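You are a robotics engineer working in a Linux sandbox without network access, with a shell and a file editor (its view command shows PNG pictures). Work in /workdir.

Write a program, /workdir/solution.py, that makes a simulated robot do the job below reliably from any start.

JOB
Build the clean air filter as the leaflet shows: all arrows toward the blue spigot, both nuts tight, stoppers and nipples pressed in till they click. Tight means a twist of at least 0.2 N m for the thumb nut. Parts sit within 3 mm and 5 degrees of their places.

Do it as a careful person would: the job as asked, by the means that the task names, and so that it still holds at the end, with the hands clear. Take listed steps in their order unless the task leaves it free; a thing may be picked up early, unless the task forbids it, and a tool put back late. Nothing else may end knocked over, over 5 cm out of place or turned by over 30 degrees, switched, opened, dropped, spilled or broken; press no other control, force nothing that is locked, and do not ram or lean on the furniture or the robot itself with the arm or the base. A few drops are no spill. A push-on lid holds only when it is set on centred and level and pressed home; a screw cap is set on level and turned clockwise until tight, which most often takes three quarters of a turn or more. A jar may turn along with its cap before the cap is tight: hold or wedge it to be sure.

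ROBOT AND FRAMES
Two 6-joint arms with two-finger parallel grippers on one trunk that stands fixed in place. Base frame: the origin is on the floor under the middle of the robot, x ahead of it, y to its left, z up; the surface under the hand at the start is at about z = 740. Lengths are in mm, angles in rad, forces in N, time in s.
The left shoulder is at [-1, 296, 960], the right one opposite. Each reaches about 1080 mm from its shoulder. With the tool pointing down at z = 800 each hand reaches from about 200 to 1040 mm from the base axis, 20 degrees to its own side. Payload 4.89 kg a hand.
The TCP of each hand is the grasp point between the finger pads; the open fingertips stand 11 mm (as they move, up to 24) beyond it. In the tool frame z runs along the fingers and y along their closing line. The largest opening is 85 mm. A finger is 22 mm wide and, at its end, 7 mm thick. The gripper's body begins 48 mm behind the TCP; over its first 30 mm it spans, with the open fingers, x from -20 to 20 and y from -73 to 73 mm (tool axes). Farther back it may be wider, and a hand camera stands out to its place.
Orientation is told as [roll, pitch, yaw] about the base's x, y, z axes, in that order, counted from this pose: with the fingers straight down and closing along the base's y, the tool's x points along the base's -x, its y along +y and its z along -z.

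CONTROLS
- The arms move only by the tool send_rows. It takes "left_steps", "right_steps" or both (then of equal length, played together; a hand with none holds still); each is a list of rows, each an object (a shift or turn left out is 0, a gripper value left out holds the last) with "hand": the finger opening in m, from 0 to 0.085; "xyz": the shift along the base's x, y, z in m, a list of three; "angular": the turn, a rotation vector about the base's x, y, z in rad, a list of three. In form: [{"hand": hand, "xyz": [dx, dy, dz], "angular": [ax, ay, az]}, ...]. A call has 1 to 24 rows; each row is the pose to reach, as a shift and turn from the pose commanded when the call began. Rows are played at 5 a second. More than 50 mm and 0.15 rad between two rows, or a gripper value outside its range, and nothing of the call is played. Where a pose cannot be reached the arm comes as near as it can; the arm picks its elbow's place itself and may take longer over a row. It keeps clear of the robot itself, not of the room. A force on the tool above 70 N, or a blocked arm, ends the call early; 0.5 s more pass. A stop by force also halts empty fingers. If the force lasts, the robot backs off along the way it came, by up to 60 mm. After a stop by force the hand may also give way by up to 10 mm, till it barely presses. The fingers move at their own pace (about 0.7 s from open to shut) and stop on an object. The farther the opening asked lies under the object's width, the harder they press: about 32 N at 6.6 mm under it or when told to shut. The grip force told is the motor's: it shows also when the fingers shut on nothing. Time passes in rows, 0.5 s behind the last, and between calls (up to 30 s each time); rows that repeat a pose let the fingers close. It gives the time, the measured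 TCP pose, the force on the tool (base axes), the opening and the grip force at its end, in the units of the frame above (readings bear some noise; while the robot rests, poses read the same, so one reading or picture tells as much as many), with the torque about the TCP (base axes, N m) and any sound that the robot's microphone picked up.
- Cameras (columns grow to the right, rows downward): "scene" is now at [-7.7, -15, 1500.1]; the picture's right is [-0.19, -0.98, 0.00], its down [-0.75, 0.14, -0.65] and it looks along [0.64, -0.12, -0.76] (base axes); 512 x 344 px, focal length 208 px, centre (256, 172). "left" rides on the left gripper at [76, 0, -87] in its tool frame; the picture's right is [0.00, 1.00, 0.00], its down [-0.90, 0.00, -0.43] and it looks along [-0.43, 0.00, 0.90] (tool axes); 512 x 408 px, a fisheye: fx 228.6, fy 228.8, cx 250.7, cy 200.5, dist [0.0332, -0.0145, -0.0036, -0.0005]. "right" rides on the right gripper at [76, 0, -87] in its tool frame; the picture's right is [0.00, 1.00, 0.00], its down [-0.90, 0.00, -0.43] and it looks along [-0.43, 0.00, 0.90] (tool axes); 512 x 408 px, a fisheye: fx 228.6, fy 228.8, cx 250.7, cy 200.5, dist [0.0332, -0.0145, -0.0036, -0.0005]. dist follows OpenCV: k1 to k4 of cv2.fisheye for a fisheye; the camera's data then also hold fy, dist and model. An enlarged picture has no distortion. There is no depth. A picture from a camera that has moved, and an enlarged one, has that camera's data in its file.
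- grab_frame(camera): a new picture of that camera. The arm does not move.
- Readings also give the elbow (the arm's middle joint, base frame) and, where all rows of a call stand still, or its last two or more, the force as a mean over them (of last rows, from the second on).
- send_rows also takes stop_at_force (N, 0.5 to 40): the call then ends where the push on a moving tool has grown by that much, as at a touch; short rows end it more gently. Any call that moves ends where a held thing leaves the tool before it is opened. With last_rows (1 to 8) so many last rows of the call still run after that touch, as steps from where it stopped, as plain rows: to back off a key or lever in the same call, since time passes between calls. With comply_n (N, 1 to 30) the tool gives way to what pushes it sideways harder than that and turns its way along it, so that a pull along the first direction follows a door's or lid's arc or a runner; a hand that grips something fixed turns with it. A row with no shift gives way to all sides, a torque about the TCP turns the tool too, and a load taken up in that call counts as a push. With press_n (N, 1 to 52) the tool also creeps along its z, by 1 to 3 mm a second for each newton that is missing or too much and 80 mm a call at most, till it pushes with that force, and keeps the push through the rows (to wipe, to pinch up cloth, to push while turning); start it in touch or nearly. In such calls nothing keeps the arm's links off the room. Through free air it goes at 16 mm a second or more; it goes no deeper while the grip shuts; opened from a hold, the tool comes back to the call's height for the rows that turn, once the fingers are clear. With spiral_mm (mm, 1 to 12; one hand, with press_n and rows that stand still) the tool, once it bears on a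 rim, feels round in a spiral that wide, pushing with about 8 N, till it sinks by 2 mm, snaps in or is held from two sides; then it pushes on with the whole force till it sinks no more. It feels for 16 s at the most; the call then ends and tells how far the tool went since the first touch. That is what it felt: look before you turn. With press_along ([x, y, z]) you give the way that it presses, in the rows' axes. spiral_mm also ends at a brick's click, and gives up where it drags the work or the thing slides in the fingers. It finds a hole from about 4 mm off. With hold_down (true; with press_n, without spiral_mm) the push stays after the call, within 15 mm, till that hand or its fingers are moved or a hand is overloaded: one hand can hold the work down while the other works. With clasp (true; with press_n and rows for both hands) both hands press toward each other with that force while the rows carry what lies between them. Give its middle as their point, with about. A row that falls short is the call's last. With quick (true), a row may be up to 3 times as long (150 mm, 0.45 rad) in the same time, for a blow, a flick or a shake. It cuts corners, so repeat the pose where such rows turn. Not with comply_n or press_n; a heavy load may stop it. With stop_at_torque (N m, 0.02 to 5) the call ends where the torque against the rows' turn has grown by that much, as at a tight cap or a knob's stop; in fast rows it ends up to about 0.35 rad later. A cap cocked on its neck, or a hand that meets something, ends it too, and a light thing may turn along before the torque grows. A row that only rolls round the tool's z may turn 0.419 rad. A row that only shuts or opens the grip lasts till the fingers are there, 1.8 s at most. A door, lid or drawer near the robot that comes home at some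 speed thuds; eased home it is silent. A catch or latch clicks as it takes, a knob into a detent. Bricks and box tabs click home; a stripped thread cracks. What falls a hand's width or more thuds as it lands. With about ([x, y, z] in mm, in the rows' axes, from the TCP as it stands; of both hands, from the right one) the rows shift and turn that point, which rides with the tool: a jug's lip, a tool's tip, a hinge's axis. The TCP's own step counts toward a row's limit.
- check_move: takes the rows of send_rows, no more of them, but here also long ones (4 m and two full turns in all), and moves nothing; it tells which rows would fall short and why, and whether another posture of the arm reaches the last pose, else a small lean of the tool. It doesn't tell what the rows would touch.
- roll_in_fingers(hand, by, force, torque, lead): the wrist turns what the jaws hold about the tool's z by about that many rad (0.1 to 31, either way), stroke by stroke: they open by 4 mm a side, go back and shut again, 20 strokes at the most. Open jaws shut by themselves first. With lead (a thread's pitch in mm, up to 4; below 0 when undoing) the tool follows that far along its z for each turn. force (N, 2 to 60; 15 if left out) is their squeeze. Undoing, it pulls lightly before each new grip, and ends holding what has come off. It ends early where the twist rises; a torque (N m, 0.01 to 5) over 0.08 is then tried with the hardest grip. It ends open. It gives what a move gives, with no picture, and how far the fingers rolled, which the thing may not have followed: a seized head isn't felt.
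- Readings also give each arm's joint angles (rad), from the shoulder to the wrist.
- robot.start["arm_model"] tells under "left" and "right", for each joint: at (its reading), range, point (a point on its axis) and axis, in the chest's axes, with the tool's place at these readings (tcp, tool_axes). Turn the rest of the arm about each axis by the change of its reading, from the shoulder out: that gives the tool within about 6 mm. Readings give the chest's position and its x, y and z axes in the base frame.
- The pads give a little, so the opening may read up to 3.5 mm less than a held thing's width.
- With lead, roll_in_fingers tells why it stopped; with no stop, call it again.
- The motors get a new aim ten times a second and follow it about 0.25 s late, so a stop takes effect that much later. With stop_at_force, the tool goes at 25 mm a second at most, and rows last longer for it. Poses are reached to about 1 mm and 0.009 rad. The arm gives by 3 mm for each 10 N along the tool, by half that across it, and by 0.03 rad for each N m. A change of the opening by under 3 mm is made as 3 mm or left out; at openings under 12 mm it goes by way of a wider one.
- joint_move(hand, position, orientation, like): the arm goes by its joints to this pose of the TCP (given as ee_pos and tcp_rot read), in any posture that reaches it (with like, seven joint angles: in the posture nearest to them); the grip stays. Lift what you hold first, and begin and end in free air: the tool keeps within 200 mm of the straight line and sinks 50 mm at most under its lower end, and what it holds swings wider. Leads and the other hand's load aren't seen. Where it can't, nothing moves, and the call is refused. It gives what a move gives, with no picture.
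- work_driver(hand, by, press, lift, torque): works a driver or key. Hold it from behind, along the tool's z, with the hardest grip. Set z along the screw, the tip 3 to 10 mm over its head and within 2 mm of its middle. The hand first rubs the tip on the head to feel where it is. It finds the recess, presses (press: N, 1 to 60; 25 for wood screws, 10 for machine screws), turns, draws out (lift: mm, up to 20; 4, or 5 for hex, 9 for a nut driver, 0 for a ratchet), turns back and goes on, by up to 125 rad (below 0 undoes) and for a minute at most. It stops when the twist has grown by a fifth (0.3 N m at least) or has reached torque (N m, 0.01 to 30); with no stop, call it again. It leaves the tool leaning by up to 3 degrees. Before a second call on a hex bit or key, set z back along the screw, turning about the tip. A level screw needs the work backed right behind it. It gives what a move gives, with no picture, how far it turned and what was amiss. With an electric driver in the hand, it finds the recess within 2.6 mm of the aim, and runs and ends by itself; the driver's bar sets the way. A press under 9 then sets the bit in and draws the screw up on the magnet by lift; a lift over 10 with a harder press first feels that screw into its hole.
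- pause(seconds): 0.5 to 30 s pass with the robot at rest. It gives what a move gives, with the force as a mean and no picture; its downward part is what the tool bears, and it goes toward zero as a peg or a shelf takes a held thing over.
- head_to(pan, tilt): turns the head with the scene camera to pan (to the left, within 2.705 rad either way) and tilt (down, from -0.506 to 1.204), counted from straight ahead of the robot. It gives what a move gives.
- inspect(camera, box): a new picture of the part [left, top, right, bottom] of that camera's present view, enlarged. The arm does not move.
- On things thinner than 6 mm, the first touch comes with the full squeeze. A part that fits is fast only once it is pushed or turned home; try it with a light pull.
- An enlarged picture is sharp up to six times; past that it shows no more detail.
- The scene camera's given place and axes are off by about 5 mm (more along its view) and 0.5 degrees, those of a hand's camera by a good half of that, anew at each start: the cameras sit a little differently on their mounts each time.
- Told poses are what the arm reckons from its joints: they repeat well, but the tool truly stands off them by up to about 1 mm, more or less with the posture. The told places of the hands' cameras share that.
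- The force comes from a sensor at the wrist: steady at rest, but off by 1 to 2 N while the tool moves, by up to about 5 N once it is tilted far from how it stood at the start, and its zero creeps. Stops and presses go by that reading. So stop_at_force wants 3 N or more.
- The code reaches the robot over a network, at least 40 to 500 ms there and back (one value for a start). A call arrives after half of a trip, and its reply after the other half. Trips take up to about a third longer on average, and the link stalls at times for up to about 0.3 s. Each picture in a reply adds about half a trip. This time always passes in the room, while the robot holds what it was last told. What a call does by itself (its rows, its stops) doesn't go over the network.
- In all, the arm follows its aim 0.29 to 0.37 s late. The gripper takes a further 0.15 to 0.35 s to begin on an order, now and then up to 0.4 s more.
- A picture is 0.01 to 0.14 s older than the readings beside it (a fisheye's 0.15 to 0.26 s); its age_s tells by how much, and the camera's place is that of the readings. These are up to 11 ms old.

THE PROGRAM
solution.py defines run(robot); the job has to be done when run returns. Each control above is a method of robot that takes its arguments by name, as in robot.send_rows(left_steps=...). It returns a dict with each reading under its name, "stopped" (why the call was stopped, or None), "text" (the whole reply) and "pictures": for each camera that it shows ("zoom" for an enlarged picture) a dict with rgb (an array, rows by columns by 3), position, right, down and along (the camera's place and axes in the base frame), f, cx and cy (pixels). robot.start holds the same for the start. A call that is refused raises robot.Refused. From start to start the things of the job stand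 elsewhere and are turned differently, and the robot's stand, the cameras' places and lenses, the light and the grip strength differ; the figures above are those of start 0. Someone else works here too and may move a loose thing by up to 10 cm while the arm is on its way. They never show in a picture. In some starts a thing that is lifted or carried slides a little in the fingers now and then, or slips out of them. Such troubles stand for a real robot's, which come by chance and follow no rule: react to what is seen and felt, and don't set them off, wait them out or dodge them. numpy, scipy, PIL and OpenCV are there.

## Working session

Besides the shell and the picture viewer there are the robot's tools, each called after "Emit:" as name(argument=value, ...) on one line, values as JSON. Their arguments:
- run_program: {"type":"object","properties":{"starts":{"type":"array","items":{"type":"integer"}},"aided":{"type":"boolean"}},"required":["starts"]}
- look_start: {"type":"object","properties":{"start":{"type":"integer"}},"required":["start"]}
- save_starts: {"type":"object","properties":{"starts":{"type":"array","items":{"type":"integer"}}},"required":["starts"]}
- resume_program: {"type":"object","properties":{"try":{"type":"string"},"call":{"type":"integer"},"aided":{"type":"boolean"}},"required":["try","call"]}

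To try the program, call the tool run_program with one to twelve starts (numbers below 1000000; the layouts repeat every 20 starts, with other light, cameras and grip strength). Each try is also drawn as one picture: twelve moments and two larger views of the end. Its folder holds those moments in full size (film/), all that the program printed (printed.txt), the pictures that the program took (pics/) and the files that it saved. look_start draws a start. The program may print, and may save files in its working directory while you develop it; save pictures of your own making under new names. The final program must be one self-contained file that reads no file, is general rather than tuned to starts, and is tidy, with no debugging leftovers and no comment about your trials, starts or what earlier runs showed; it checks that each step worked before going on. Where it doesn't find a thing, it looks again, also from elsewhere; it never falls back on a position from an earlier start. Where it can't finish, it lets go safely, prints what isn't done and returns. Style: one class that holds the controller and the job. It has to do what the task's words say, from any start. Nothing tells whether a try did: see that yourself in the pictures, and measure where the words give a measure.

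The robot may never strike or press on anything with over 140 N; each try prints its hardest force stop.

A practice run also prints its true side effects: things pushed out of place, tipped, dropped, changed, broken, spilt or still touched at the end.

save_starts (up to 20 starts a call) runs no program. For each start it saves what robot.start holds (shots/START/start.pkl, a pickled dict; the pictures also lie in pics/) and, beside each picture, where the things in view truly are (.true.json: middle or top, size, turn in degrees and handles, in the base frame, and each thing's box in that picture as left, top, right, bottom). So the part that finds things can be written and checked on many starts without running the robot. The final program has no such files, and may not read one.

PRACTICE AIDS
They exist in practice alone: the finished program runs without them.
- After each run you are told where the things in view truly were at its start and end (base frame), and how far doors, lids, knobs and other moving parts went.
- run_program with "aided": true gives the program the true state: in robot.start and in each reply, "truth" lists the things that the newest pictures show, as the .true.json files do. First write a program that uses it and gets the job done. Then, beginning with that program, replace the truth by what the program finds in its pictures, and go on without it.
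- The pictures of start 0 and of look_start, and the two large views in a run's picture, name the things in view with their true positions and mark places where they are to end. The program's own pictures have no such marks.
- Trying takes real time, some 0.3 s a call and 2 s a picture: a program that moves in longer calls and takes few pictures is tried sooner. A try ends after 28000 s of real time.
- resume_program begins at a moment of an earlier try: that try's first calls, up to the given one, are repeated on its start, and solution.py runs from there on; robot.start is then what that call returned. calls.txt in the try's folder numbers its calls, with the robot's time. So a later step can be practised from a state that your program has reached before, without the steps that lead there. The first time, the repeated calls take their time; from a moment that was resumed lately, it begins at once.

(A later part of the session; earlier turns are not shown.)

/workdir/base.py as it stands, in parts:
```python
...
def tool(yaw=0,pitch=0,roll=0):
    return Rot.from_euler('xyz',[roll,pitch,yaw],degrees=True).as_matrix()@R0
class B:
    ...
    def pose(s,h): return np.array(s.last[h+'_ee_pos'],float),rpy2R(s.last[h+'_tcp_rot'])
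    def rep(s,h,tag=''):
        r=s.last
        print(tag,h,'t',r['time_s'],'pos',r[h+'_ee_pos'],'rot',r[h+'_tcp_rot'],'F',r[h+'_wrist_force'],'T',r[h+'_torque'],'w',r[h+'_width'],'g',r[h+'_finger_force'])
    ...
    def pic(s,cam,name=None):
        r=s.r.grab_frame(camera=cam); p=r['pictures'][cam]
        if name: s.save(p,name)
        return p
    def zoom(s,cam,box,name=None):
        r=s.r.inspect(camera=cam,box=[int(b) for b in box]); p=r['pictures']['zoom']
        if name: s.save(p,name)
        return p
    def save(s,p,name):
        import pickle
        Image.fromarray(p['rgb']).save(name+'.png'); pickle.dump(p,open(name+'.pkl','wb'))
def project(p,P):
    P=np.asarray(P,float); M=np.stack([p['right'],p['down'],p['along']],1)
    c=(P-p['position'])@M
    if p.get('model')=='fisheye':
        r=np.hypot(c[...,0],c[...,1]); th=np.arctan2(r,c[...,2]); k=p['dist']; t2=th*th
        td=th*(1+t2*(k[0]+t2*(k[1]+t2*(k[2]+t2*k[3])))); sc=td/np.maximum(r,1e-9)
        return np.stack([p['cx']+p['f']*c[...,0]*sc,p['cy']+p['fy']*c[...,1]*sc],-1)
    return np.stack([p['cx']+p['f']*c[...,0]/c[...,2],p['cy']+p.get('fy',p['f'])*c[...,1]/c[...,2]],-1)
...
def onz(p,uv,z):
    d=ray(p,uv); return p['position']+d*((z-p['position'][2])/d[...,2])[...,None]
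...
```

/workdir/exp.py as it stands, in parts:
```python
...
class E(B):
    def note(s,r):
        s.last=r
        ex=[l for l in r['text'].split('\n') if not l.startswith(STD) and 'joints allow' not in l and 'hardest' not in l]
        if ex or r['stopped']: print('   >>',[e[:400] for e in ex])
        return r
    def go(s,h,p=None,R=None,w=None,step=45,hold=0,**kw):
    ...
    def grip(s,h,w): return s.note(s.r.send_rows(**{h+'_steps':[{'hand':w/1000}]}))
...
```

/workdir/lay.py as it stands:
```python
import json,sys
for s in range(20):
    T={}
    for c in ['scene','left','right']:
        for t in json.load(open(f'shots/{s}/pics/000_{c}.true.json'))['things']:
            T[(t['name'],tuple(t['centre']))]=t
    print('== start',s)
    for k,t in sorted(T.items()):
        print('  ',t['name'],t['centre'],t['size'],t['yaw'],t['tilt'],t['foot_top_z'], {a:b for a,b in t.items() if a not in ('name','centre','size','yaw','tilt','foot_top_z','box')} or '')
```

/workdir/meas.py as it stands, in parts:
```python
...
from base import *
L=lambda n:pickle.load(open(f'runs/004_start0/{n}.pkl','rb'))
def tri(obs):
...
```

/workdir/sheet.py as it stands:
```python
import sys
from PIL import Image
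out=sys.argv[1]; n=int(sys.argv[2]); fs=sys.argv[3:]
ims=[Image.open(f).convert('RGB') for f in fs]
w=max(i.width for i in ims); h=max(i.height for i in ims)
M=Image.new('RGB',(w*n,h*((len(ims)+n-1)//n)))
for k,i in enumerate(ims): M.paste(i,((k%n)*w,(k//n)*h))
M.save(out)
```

```bash
cd /workdir; cat runs/007_start0/printed.txt | cut -c1-200 | head -80; cd runs/007_start0;  python3 ../../sheet.py ../../v/a.png 4 cov.png covR.png covL.png cov2.png stop3.png stop4.png stop6.png nip6.png
```

```text
grip right t 13.3 pos [513.9, -120.9, 776.2] rot [0.004, 0.002, -0.037] F [-0.5, 0.3, 0.8] T [0.13, -0.04, 0.06] w 36.1 g 31.4
lift right t 14.8 pos [514.1, -120.9, 889.8] rot [0.004, 0.002, -0.037] F [-0.1, 0.8, -2.9] T [-0.12, -0.02, -0.02] w 36.1 g 31.9
above right t 19.0 pos [714.9, -125.7, 870.2] rot [0.003, -0.002, 0.002] F [-0.2, 0.4, -2.4] T [-0.06, -0.02, 0.01] w 36.1 g 32.0
   >> ["stopped in row 12 (right hand): the force on the tool changed by as much as was asked; the commanded pose now lies on the row's line, as far along as the tool got"]
down right t 23.3 pos [715.1, -125.7, 845.3] rot [0.003, -0.002, 0.002] F [-0.9, 0.7, 1.3] T [-0.36, 0.06, -0.06] w 36.1 g 31.7
[{'name': 'housing cover', 'centre': [715.0, -126.0, 824.0], 'size': [384.0, 68.0, 30.0], 'yaw': -90.0, 'tilt': 0, 'foot_top_z': [809.0, 839.0]}]
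at right t 38.7 pos [499.7, -416.0, 767.1] rot [0.007, 0.695, 1.838] F [0.1, 1.9, 1.3] T [-0.11, 0.09, -0.08] w 28.3 g 0.0
grip right t 40.3 pos [499.7, -416.0, 767.0] rot [0.007, 0.695, 1.838] F [0.1, 1.8, 1.2] T [-0.11, 0.09, -0.06] w 16.1 g 31.6
[ 3.11468945e-03 -9.21530688e-04  9.99994725e-01]
above right t 52.3 pos [696.4, -239.7, 849.3] rot [-0.002, -0.873, -0.004] F [1.3, 0.4, 1.3] T [-0.03, 0.28, -0.03] w 16.1 g 32.0
[ 696.0646137  -240.42291646  837.55828861]
   >> ["stopped in row 7 (right hand): the force on the tool changed by as much as was asked; the commanded pose now lies on the row's line, as far along as the tool got"]
down right t 55.0 pos [696.4, -239.6, 840.8] rot [0.0, -0.878, -0.004] F [2.0, 0.1, 2.4] T [0.03, 0.32, -0.01] w 16.1 g 32.3
open right t 56.9 pos [696.4, -239.6, 840.9] rot [0.002, -0.869, -0.005] F [1.0, 0.1, 2.0] T [0.01, 0.34, -0.01] w 24.4 g 0.1
[([487.0, -370.0, 748.0], 90), ([874.0, -410.0, 748.0], 90), ([715.0, -240.0, 822.0], 0)]
   >> ["stopped in row 8 (right hand): the force on the tool changed by as much as was asked; the commanded pose now lies on the row's line, as far along as the tool got"]
touch right t 64.8 pos [715.0, -241.0, 856.1] rot [0.0, -0.004, 0.006] F [-0.2, 0.0, 1.1] T [0.0, -0.02, 0.01] w 0.0 g 21.8
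push right t 66.2 pos [715.1, -241.0, 856.0] rot [0.0, -0.004, 0.006] F [-0.8, -0.3, 4.4] T [0.01, -0.02, 0.02] w 0.0 g 22.1
push right t 67.4 pos [715.2, -241.0, 856.0] rot [0.0, -0.005, 0.006] F [-1.3, -0.2, 6.7] T [-0.01, -0.01, 0.01] w 0.0 g 21.9
push right t 68.7 pos [715.4, -240.9, 855.9] rot [0.0, -0.005, 0.006] F [-1.7, -0.3, 8.7] T [-0.01, 0.0, 0.02] w 0.0 g 22.1
push right t 69.9 pos [715.4, -240.9, 855.8] rot [0.002, -0.004, 0.006] F [-0.5, -0.7, 12.3] T [-0.06, -0.05, 0.0] w 0.0 g 21.9
push right t 71.2 pos [715.4, -240.9, 855.8] rot [0.002, -0.004, 0.006] F [-1.0, -1.1, 14.5] T [-0.04, 0.0, 0.0] w 0.0 g 21.0
push right t 72.4 pos [715.5, -240.9, 855.7] rot [0.002, -0.004, 0.006] F [-2.1, -1.0, 18.6] T [-0.08, 0.02, 0.02] w 0.0 g 21.4
push right t 73.6 pos [715.5, -240.9, 855.6] rot [0.002, -0.004, 0.006] F [-2.8, -1.3, 20.9] T [-0.07, 0.04, 0.01] w 0.0 g 22.1
   >> ['heard: snap']
push right t 74.9 pos [715.7, -240.8, 854.8] rot [0.0, -0.004, 0.006] F [-4.0, -1.8, 24.0] T [-0.07, 0.12, 0.01] w 0.0 g 22.1
push right t 76.1 pos [715.8, -240.8, 854.7] rot [0.002, -0.002, 0.006] F [-6.3, -1.2, 25.8] T [-0.07, 0.2, 0.01] w 0.0 g 22.1
push right t 77.4 pos [715.8, -240.8, 854.7] rot [0.002, -0.002, 0.006] F [-7.4, -1.5, 29.7] T [-0.06, 0.17, 0.01] w 0.0 g 22.0
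[([487.0, -370.0, 748.0], 90), ([874.0, -410.0, 748.0], 90), ([715.0, -240.0, 820.0], 0)]
at right t 89.3 pos [548.9, -391.2, 766.2] rot [0.005, 0.692, 1.434] F [-0.9, 1.9, 1.4] T [-0.1, -0.08, 0.11] w 28.1 g 0.0
grip right t 90.8 pos [548.9, -391.2, 766.1] rot [0.005, 0.692, 1.434] F [-0.9, 2.2, 1.5] T [-0.13, -0.08, 0.1] w 16.1 g 32.4
[6.12690822e-03 3.60391720e-04 9.99981165e-01]
above right t 102.2 pos [697.6, -165.0, 850.0] rot [0.0, -0.871, 0.002] F [0.5, 0.4, 0.9] T [-0.01, 0.17, -0.04] w 16.1 g 32.0
[ 697.03049695 -164.30102113  837.56993628]
   >> ["stopped in row 7 (right hand): the force on the tool changed by as much as was asked; the commanded pose now lies on the row's line, as far along as the tool got"]
down right t 104.6 pos [697.4, -164.7, 843.3] rot [0.005, -0.878, -0.003] F [1.2, 0.5, 2.0] T [0.02, 0.23, -0.02] w 16.1 g 32.0
open right t 106.6 pos [697.4, -167.1, 843.4] rot [-0.009, -0.876, 0.005] F [-0.1, -5.8, 2.0] T [0.03, 0.25, -0.04] w 23.7 g 0.1
[([716.0, -165.0, 830.0], 7), ([610.0, 245.0, 748.0], 90)]
   >> ["stopped in row 7 (right hand): the force on the tool changed by as much as was asked; the commanded pose now lies on the row's line, as far along as the tool got"]
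touch right t 114.5 pos [715.2, -164.4, 871.1] rot [0.002, 0.002, -0.005] F [-0.4, 0.3, 1.6] T [-0.04, -0.05, 0.01] w 0.0 g 26.2
push right t 115.7 pos [715.5, -164.2, 871.0] rot [-0.005, 0.002, 0.003] F [-0.9, 0.0, 4.9] T [0.04, -0.04, 0.01] w 0.0 g 22.5
push right t 117.0 pos [715.8, -164.1, 870.8] rot [-0.001, 0.0, 0.002] F [-1.3, -0.2, 7.0] T [0.02, -0.05, 0.01] w 0.0 g 21.9
push right t 118.2 pos [716.1, -164.0, 870.8] rot [-0.001, 0.0, 0.002] F [-1.7, -0.3, 9.0] T [0.01, -0.03, 0.02] w 0.0 g 22.5
push right t 119.5 pos [715.8, -163.8, 870.7] rot [-0.002, -0.003, 0.002] F [-1.2, -0.8, 12.8] T [0.01, -0.03, 0.01] w 0.0 g 22.0
push right t 120.8 pos [716.1, -163.9, 870.6] rot [-0.002, -0.003, 0.002] F [-1.9, -0.6, 15.1] T [0.01, -0.03, 0.01] w 0.0 g 22.2
push right t 122.0 pos [716.0, -164.2, 870.5] rot [0.0, -0.005, 0.002] F [-1.3, 0.1, 18.9] T [0.03, 0.03, 0.02] w 0.0 g 21.8
push right t 123.2 pos [716.4, -163.7, 870.4] rot [0.0, -0.005, 0.002] F [-1.6, 0.0, 20.7] T [0.01, 0.0, 0.0] w 0.0 g 21.8
   >> ['heard: snap']
push right t 124.5 pos [716.4, -164.3, 869.6] rot [0.0, -0.003, 0.002] F [-2.8, 0.6, 21.1] T [-0.01, 0.05, 0.01] w 0.0 g 22.3
push right t 125.8 pos [716.4, -164.1, 869.6] rot [-0.002, -0.005, 0.002] F [-4.0, -1.6, 24.7] T [-0.06, 0.03, 0.02] w 0.0 g 22.4
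push right t 127.0 pos [716.4, -164.1, 869.6] rot [-0.002, -0.005, 0.002] F [-4.7, -2.0, 28.7] T [-0.05, 0.09, 0.01] w 0.0 g 21.8
[([715.0, -163.0, 828.0], 0), ([610.0, 245.0, 748.0], 90)]
```

View /workdir/v/a.png

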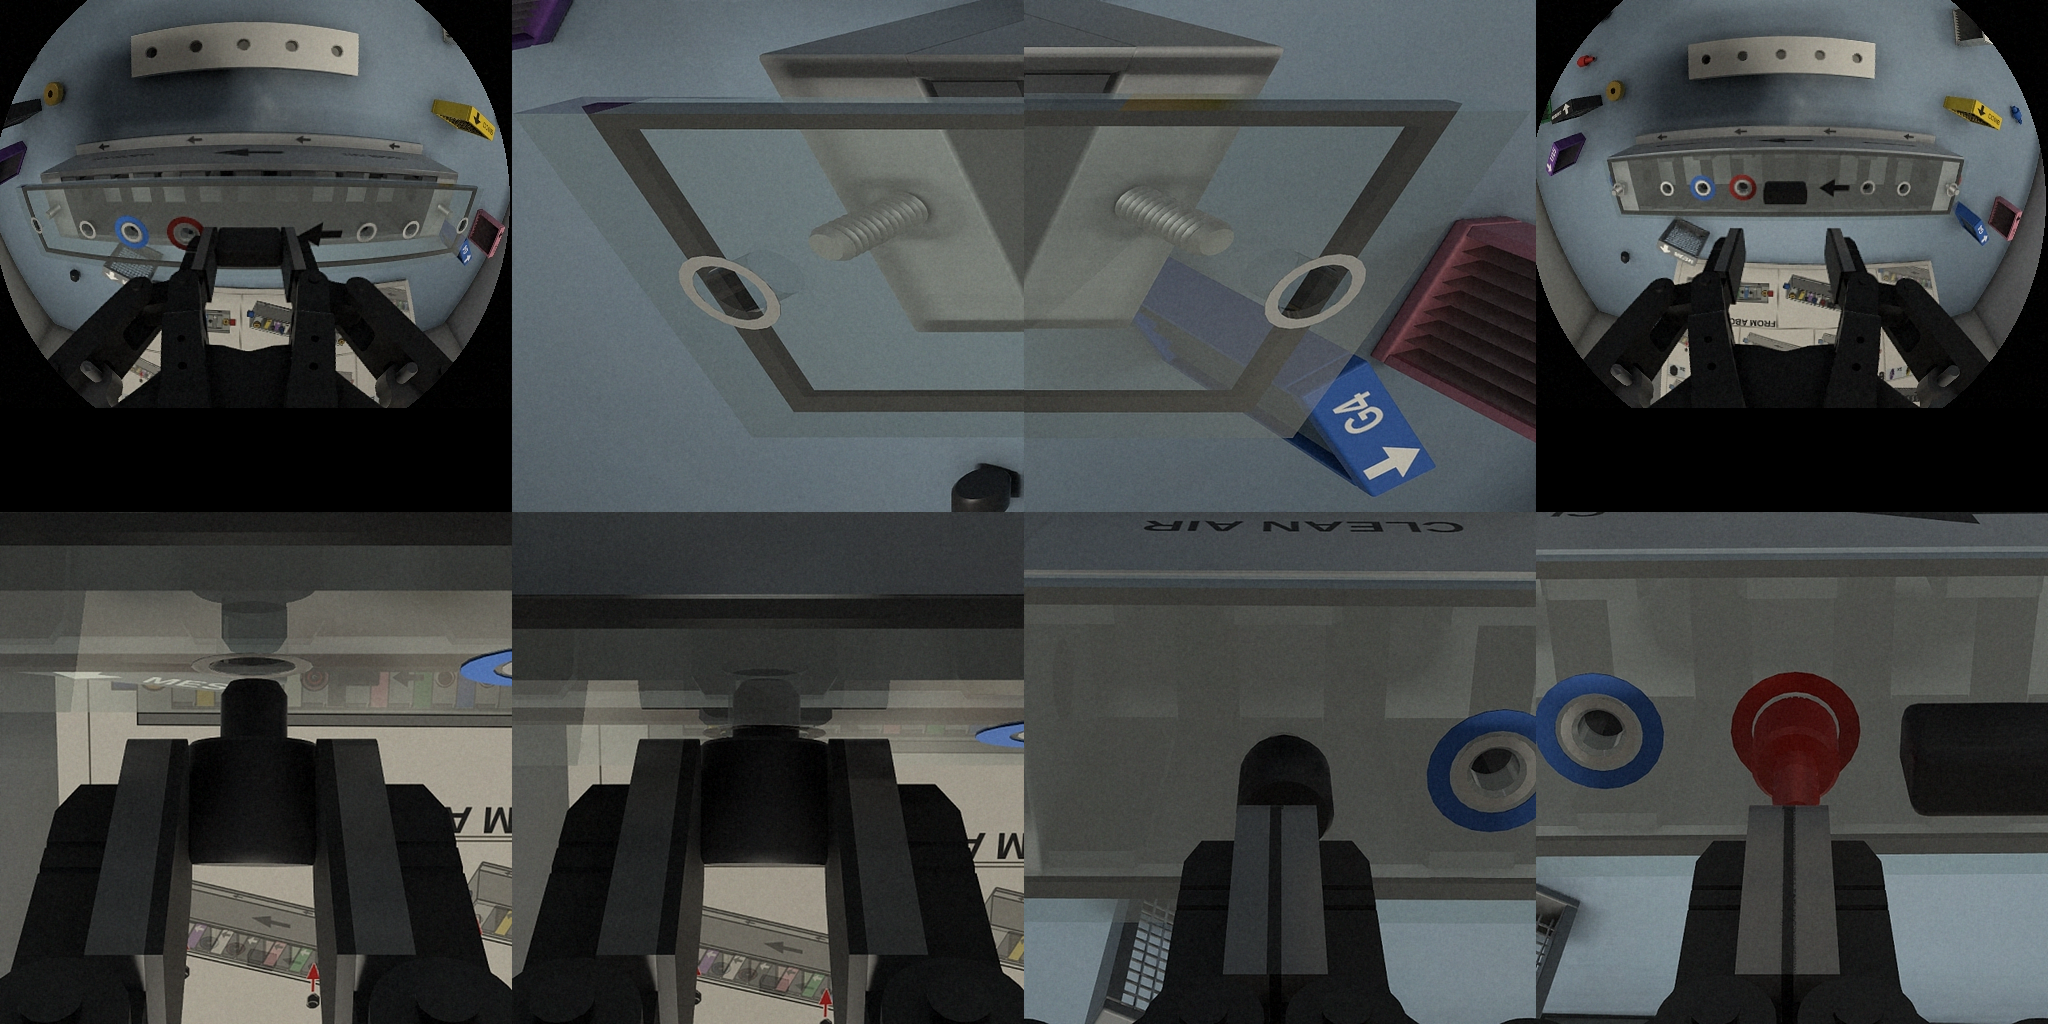

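```bash
cd /workdir
cat > main.py <<'E'
def run(robot):
    b=E(robot); h='right'
    b.go('left',[330,400,1250]); b.rep('left')
    P=np.array([520,-60,1020.])
    r=b.note(robot.head_to(pan=-0.1,tilt=0.72))
    C=b.pic('scene')['position']; v=(P+[50,0,60]-C); v/=np.linalg.norm(v)
    for nm,sp in (('face',0),('side',90)):
        ty=np.cross([0,0,1.],v); ty/=np.linalg.norm(ty); tx=-v; R=np.stack([tx,ty,np.cross(tx,ty)],1)@Rot.from_euler('z',sp,degrees=True).as_matrix()
        b.go(h,P,R,hold=1); b.rep(h)
        for w in ((85,50,24) if sp==0 else (24,)):
            b.grip(h,w); p=b.pic('scene'); pos,Rm=b.pose(h); uv=project(p,pos-60*Rm[:,2]); r=p['f']*120/np.linalg.norm(pos-60*Rm[:,2]-C)
            z=b.zoom('scene',[uv[0]-1.5*r,uv[1]-r,uv[0]+1.5*r,uv[1]+r]); z['tcp']=(pos,Rm); b.save(z,f'{nm}{w}')
    b.go(h,[300,-285,1300],tool()); b.rep(h); print(b.last['right_joint angles'],b.last['right_elbow'])
    b.go('left',[650,-220,900],tool()); b.rep('left'); b.pic('scene','s')
E
cat base.py exp.py main.py > solution.py
```

```text
(no output)
```

Emit:
run_program(starts=[14])

```text
start 14: the program ran to its end; ended at 34 s after 22 calls; force stops 0; side effects: none; picture: runs/008_start14/film.png
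truly, at the start (base frame, mm): filter housing middle [700.0, -80.0, 783.0], turned -90.0 degrees; mesh guard middle [612.0, -315.0, 770.0], turned -46.0 degrees; coarse cartridge middle [556.0, 185.0, 770.0], turned 74.0 degrees; medium cartridge middle [797.0, -294.0, 770.0], turned -174.0 degrees; fine cartridge middle [513.0, 233.0, 770.0], turned -88.0 degrees; carbon cartridge middle [832.0, -529.0, 770.0], turned 31.0 degrees; absolute cartridge middle [606.0, 295.0, 770.0], turned 122.0 degrees; safety cartridge middle [669.0, -391.0, 770.0], turned -139.0 degrees; flow straightener middle [614.0, 230.0, 770.0], turned 92.0 degrees; housing cover middle [500.0, -80.0, 755.0], turned -90.0 degrees; blanking stopper middle [433.0, -225.0, 748.0], turned -24.0 degrees; blanking stopper middle [741.0, 191.0, 748.0], turned 148.0 degrees; pressure nipple middle [465.0, -376.0, 748.0], turned 90.0 degrees; pressure nipple middle [525.0, -315.0, 748.0], turned 18.0 degrees; blanking stopper middle [821.0, -140.0, 748.0], turned -117.0 degrees; thumb nut middle [572.0, 124.0, 747.0], turned 179.0 degrees
truly, at the end (base frame, mm): filter housing middle [700.0, -80.0, 783.0], turned -90.0 degrees; mesh guard middle [612.0, -315.0, 770.0], turned -46.0 degrees; coarse cartridge middle [556.0, 185.0, 770.0], turned 74.0 degrees; medium cartridge middle [797.0, -294.0, 770.0], turned -174.0 degrees; fine cartridge middle [513.0, 233.0, 770.0], turned -88.0 degrees; carbon cartridge middle [832.0, -529.0, 770.0], turned 31.0 degrees; absolute cartridge middle [606.0, 295.0, 770.0], turned 122.0 degrees; safety cartridge middle [669.0, -391.0, 770.0], turned -139.0 degrees; flow straightener middle [614.0, 230.0, 770.0], turned 92.0 degrees; housing cover middle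 [500.0, -80.0, 755.0], turned -90.0 degrees; blanking stopper middle [433.0, -225.0, 748.0], turned -24.0 degrees; blanking stopper middle [741.0, 191.0, 748.0], turned 148.0 degrees; pressure nipple middle [465.0, -376.0, 748.0], turned 90.0 degrees; pressure nipple middle [525.0, -315.0, 748.0], turned 18.0 degrees; blanking stopper middle [821.0, -140.0, 748.0], turned -117.0 degrees; thumb nut middle [572.0, 124.0, 747.0], turned 179.0 degrees
 left t 3.5 pos [330.0, 400.3, 1249.7] rot [-0.005, -0.002, -0.002] F [0.0, 0.0, -0.4] T [0.01, -0.01, 0.01] w 85.2 g 0.1
 right t 9.2 pos [519.8, -59.4, 1019.7] rot [0.002, 0.648, -0.085] F [-0.9, 1.2, -1.2] T [-0.1, 0.02, 0.11] w 85.2 g 0.1
 right t 18.3 pos [520.1, -59.7, 1020.6] rot [-0.649, -0.003, -1.665] F [-1.0, 0.7, -0.9] T [-0.04, -0.02, 0.06] w 24.4 g 0.0
 right t 27.0 pos [300.3, -285.4, 1299.1] rot [-0.002, 0.0, -0.002] F [0.2, -0.3, -0.4] T [0.03, 0.03, -0.01] w 24.4 g 0.1
[0.003, -0.475, 0.0, 1.499, 1.026, 1.573, 0.005] [-134.0, -413.9, 1337.8]
 left t 33.5 pos [649.8, -219.9, 900.4] rot [0.006, -0.002, 0.0] F [-0.1, 0.5, 0.5] T [-0.08, -0.01, 0.01] w 85.2 g 0.1
```

```bash
cd /workdir; cat > g.py <<'E'
from base import *
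import pickle
ims=[]
for n in ['face85','face50','face24','side24']:
    p=pickle.load(open(f'runs/008_start14/{n}.pkl','rb')); pos,R=p['tcp']
    A,Z=np.meshgrid(np.arange(-100,120,.45),np.arange(-170,40,.45))
    ax=R[:,1] if 'face' in n else R[:,0]
    uv=project(p,pos+A[...,None]*ax+Z[...,None]*R[:,2]).astype('f4')
    o=cv2.remap(p['rgb'],uv[...,0],uv[...,1],cv2.INTER_CUBIC); o=(255*(o/255.)**.55).astype('u1')
    for a in range(-100,120,20): cv2.line(o,(int((a+100)/.45),0),(int((a+100)/.45),500),(255,255,0),1); cv2.putText(o,str(a),(int((a+100)/.45),12),0,.35,(255,0,0))
    for z in range(-160,40,20): cv2.line(o,(0,int((z+170)/.45)),(500,int((z+170)/.45)),(255,255,0),1); cv2.putText(o,str(z),(0,int((z+170)/.45)),0,.35,(255,0,0))
    ims.append(o)
Image.fromarray(np.hstack(ims)).save('v/a.png')
E
python3 g.py
```

```text
(no output)
```

View /workdir/v/a.png

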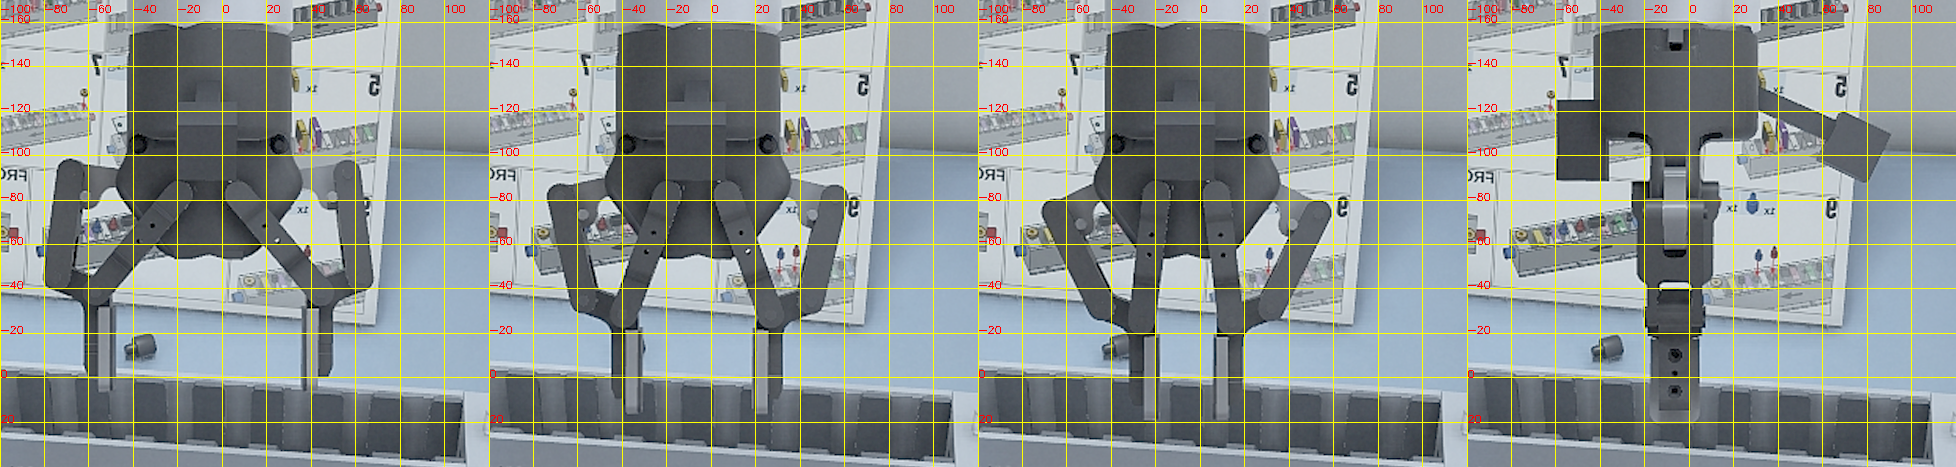

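```bash
cd /workdir
mkdir -p src; cat > tv.py <<'E'
import pickle,numpy as np,cv2
from base import *
L=lambda n:pickle.load(open(f'runs/004_start0/{n}.pkl','rb'))
def show(p,c,yaw,z,A,B,res=0.1):
    a,b=np.meshgrid(np.arange(-A,A,res),np.arange(B,-B,-res)); cs,sn=np.cos(np.radians(yaw)),np.sin(np.radians(yaw))
    P=np.stack([c[0]+a*cs-b*sn,c[1]+a*sn+b*cs,np.full_like(a,z)],-1); uv=project(p,P).astype('f4')
    o=cv2.remap(p['rgb'],uv[...,0],uv[...,1],cv2.INTER_CUBIC); o=(255*(o/255.)**.7).astype('u1')
    for k in range(-A,A,5): cv2.line(o,(int((k+A)/res),0),(int((k+A)/res),2000),(255,255,0) if k else (255,0,0),1); cv2.putText(o,str(k),(int((k+A)/res),12),0,.35,(255,0,0))
    for k in range(-B,B,5): cv2.line(o,(0,int((B-k)/res)),(2000,int((B-k)/res)),(255,255,0) if k else (255,0,0),1); cv2.putText(o,str(k),(0,int((B-k)/res)),0,.35,(255,0,0))
    return o
p=L('Tzcar'); cs=onz(p,np.array([[1171-1024,594-512],[1287-1024,585-512],[1321-1024,981-512],[1206-1024,992-512]]),800); print(cs)
ims=[show(p,cs.mean(0),94.8,800,15,30)]
p=L('Tznip'); c=onz(p,(1203-1024,255),748); ims.append(show(p,c,82-90,748,15,30))
p=L('Tzstop'); c=onz(p,(222,781-512),748); ims.append(show(p,c,105-90,748,15,30))
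p=L('Tznut'); c=onz(p,(255,268),755); ims.append(show(p,c,0,755,15,30))
p=L('Cz1'); c=onz(p,(812-512,764-512),748); ims.append(show(p,c,-2,748,15,30))
p=L('Cz0'); c=onz(p,(205,745-512),748); ims.append(show(p,c,-2,748,15,30))
Image.fromarray(np.hstack(ims)).save('v/a.png')
E
python3 tv.py
```

```text
[[ 562.134152   -534.29795301  800.        ]
 [ 560.86948857 -518.40450658  800.        ]
 [ 615.72701142 -514.07783924  800.        ]
 [ 617.25812729 -530.07587885  800.        ]]
```

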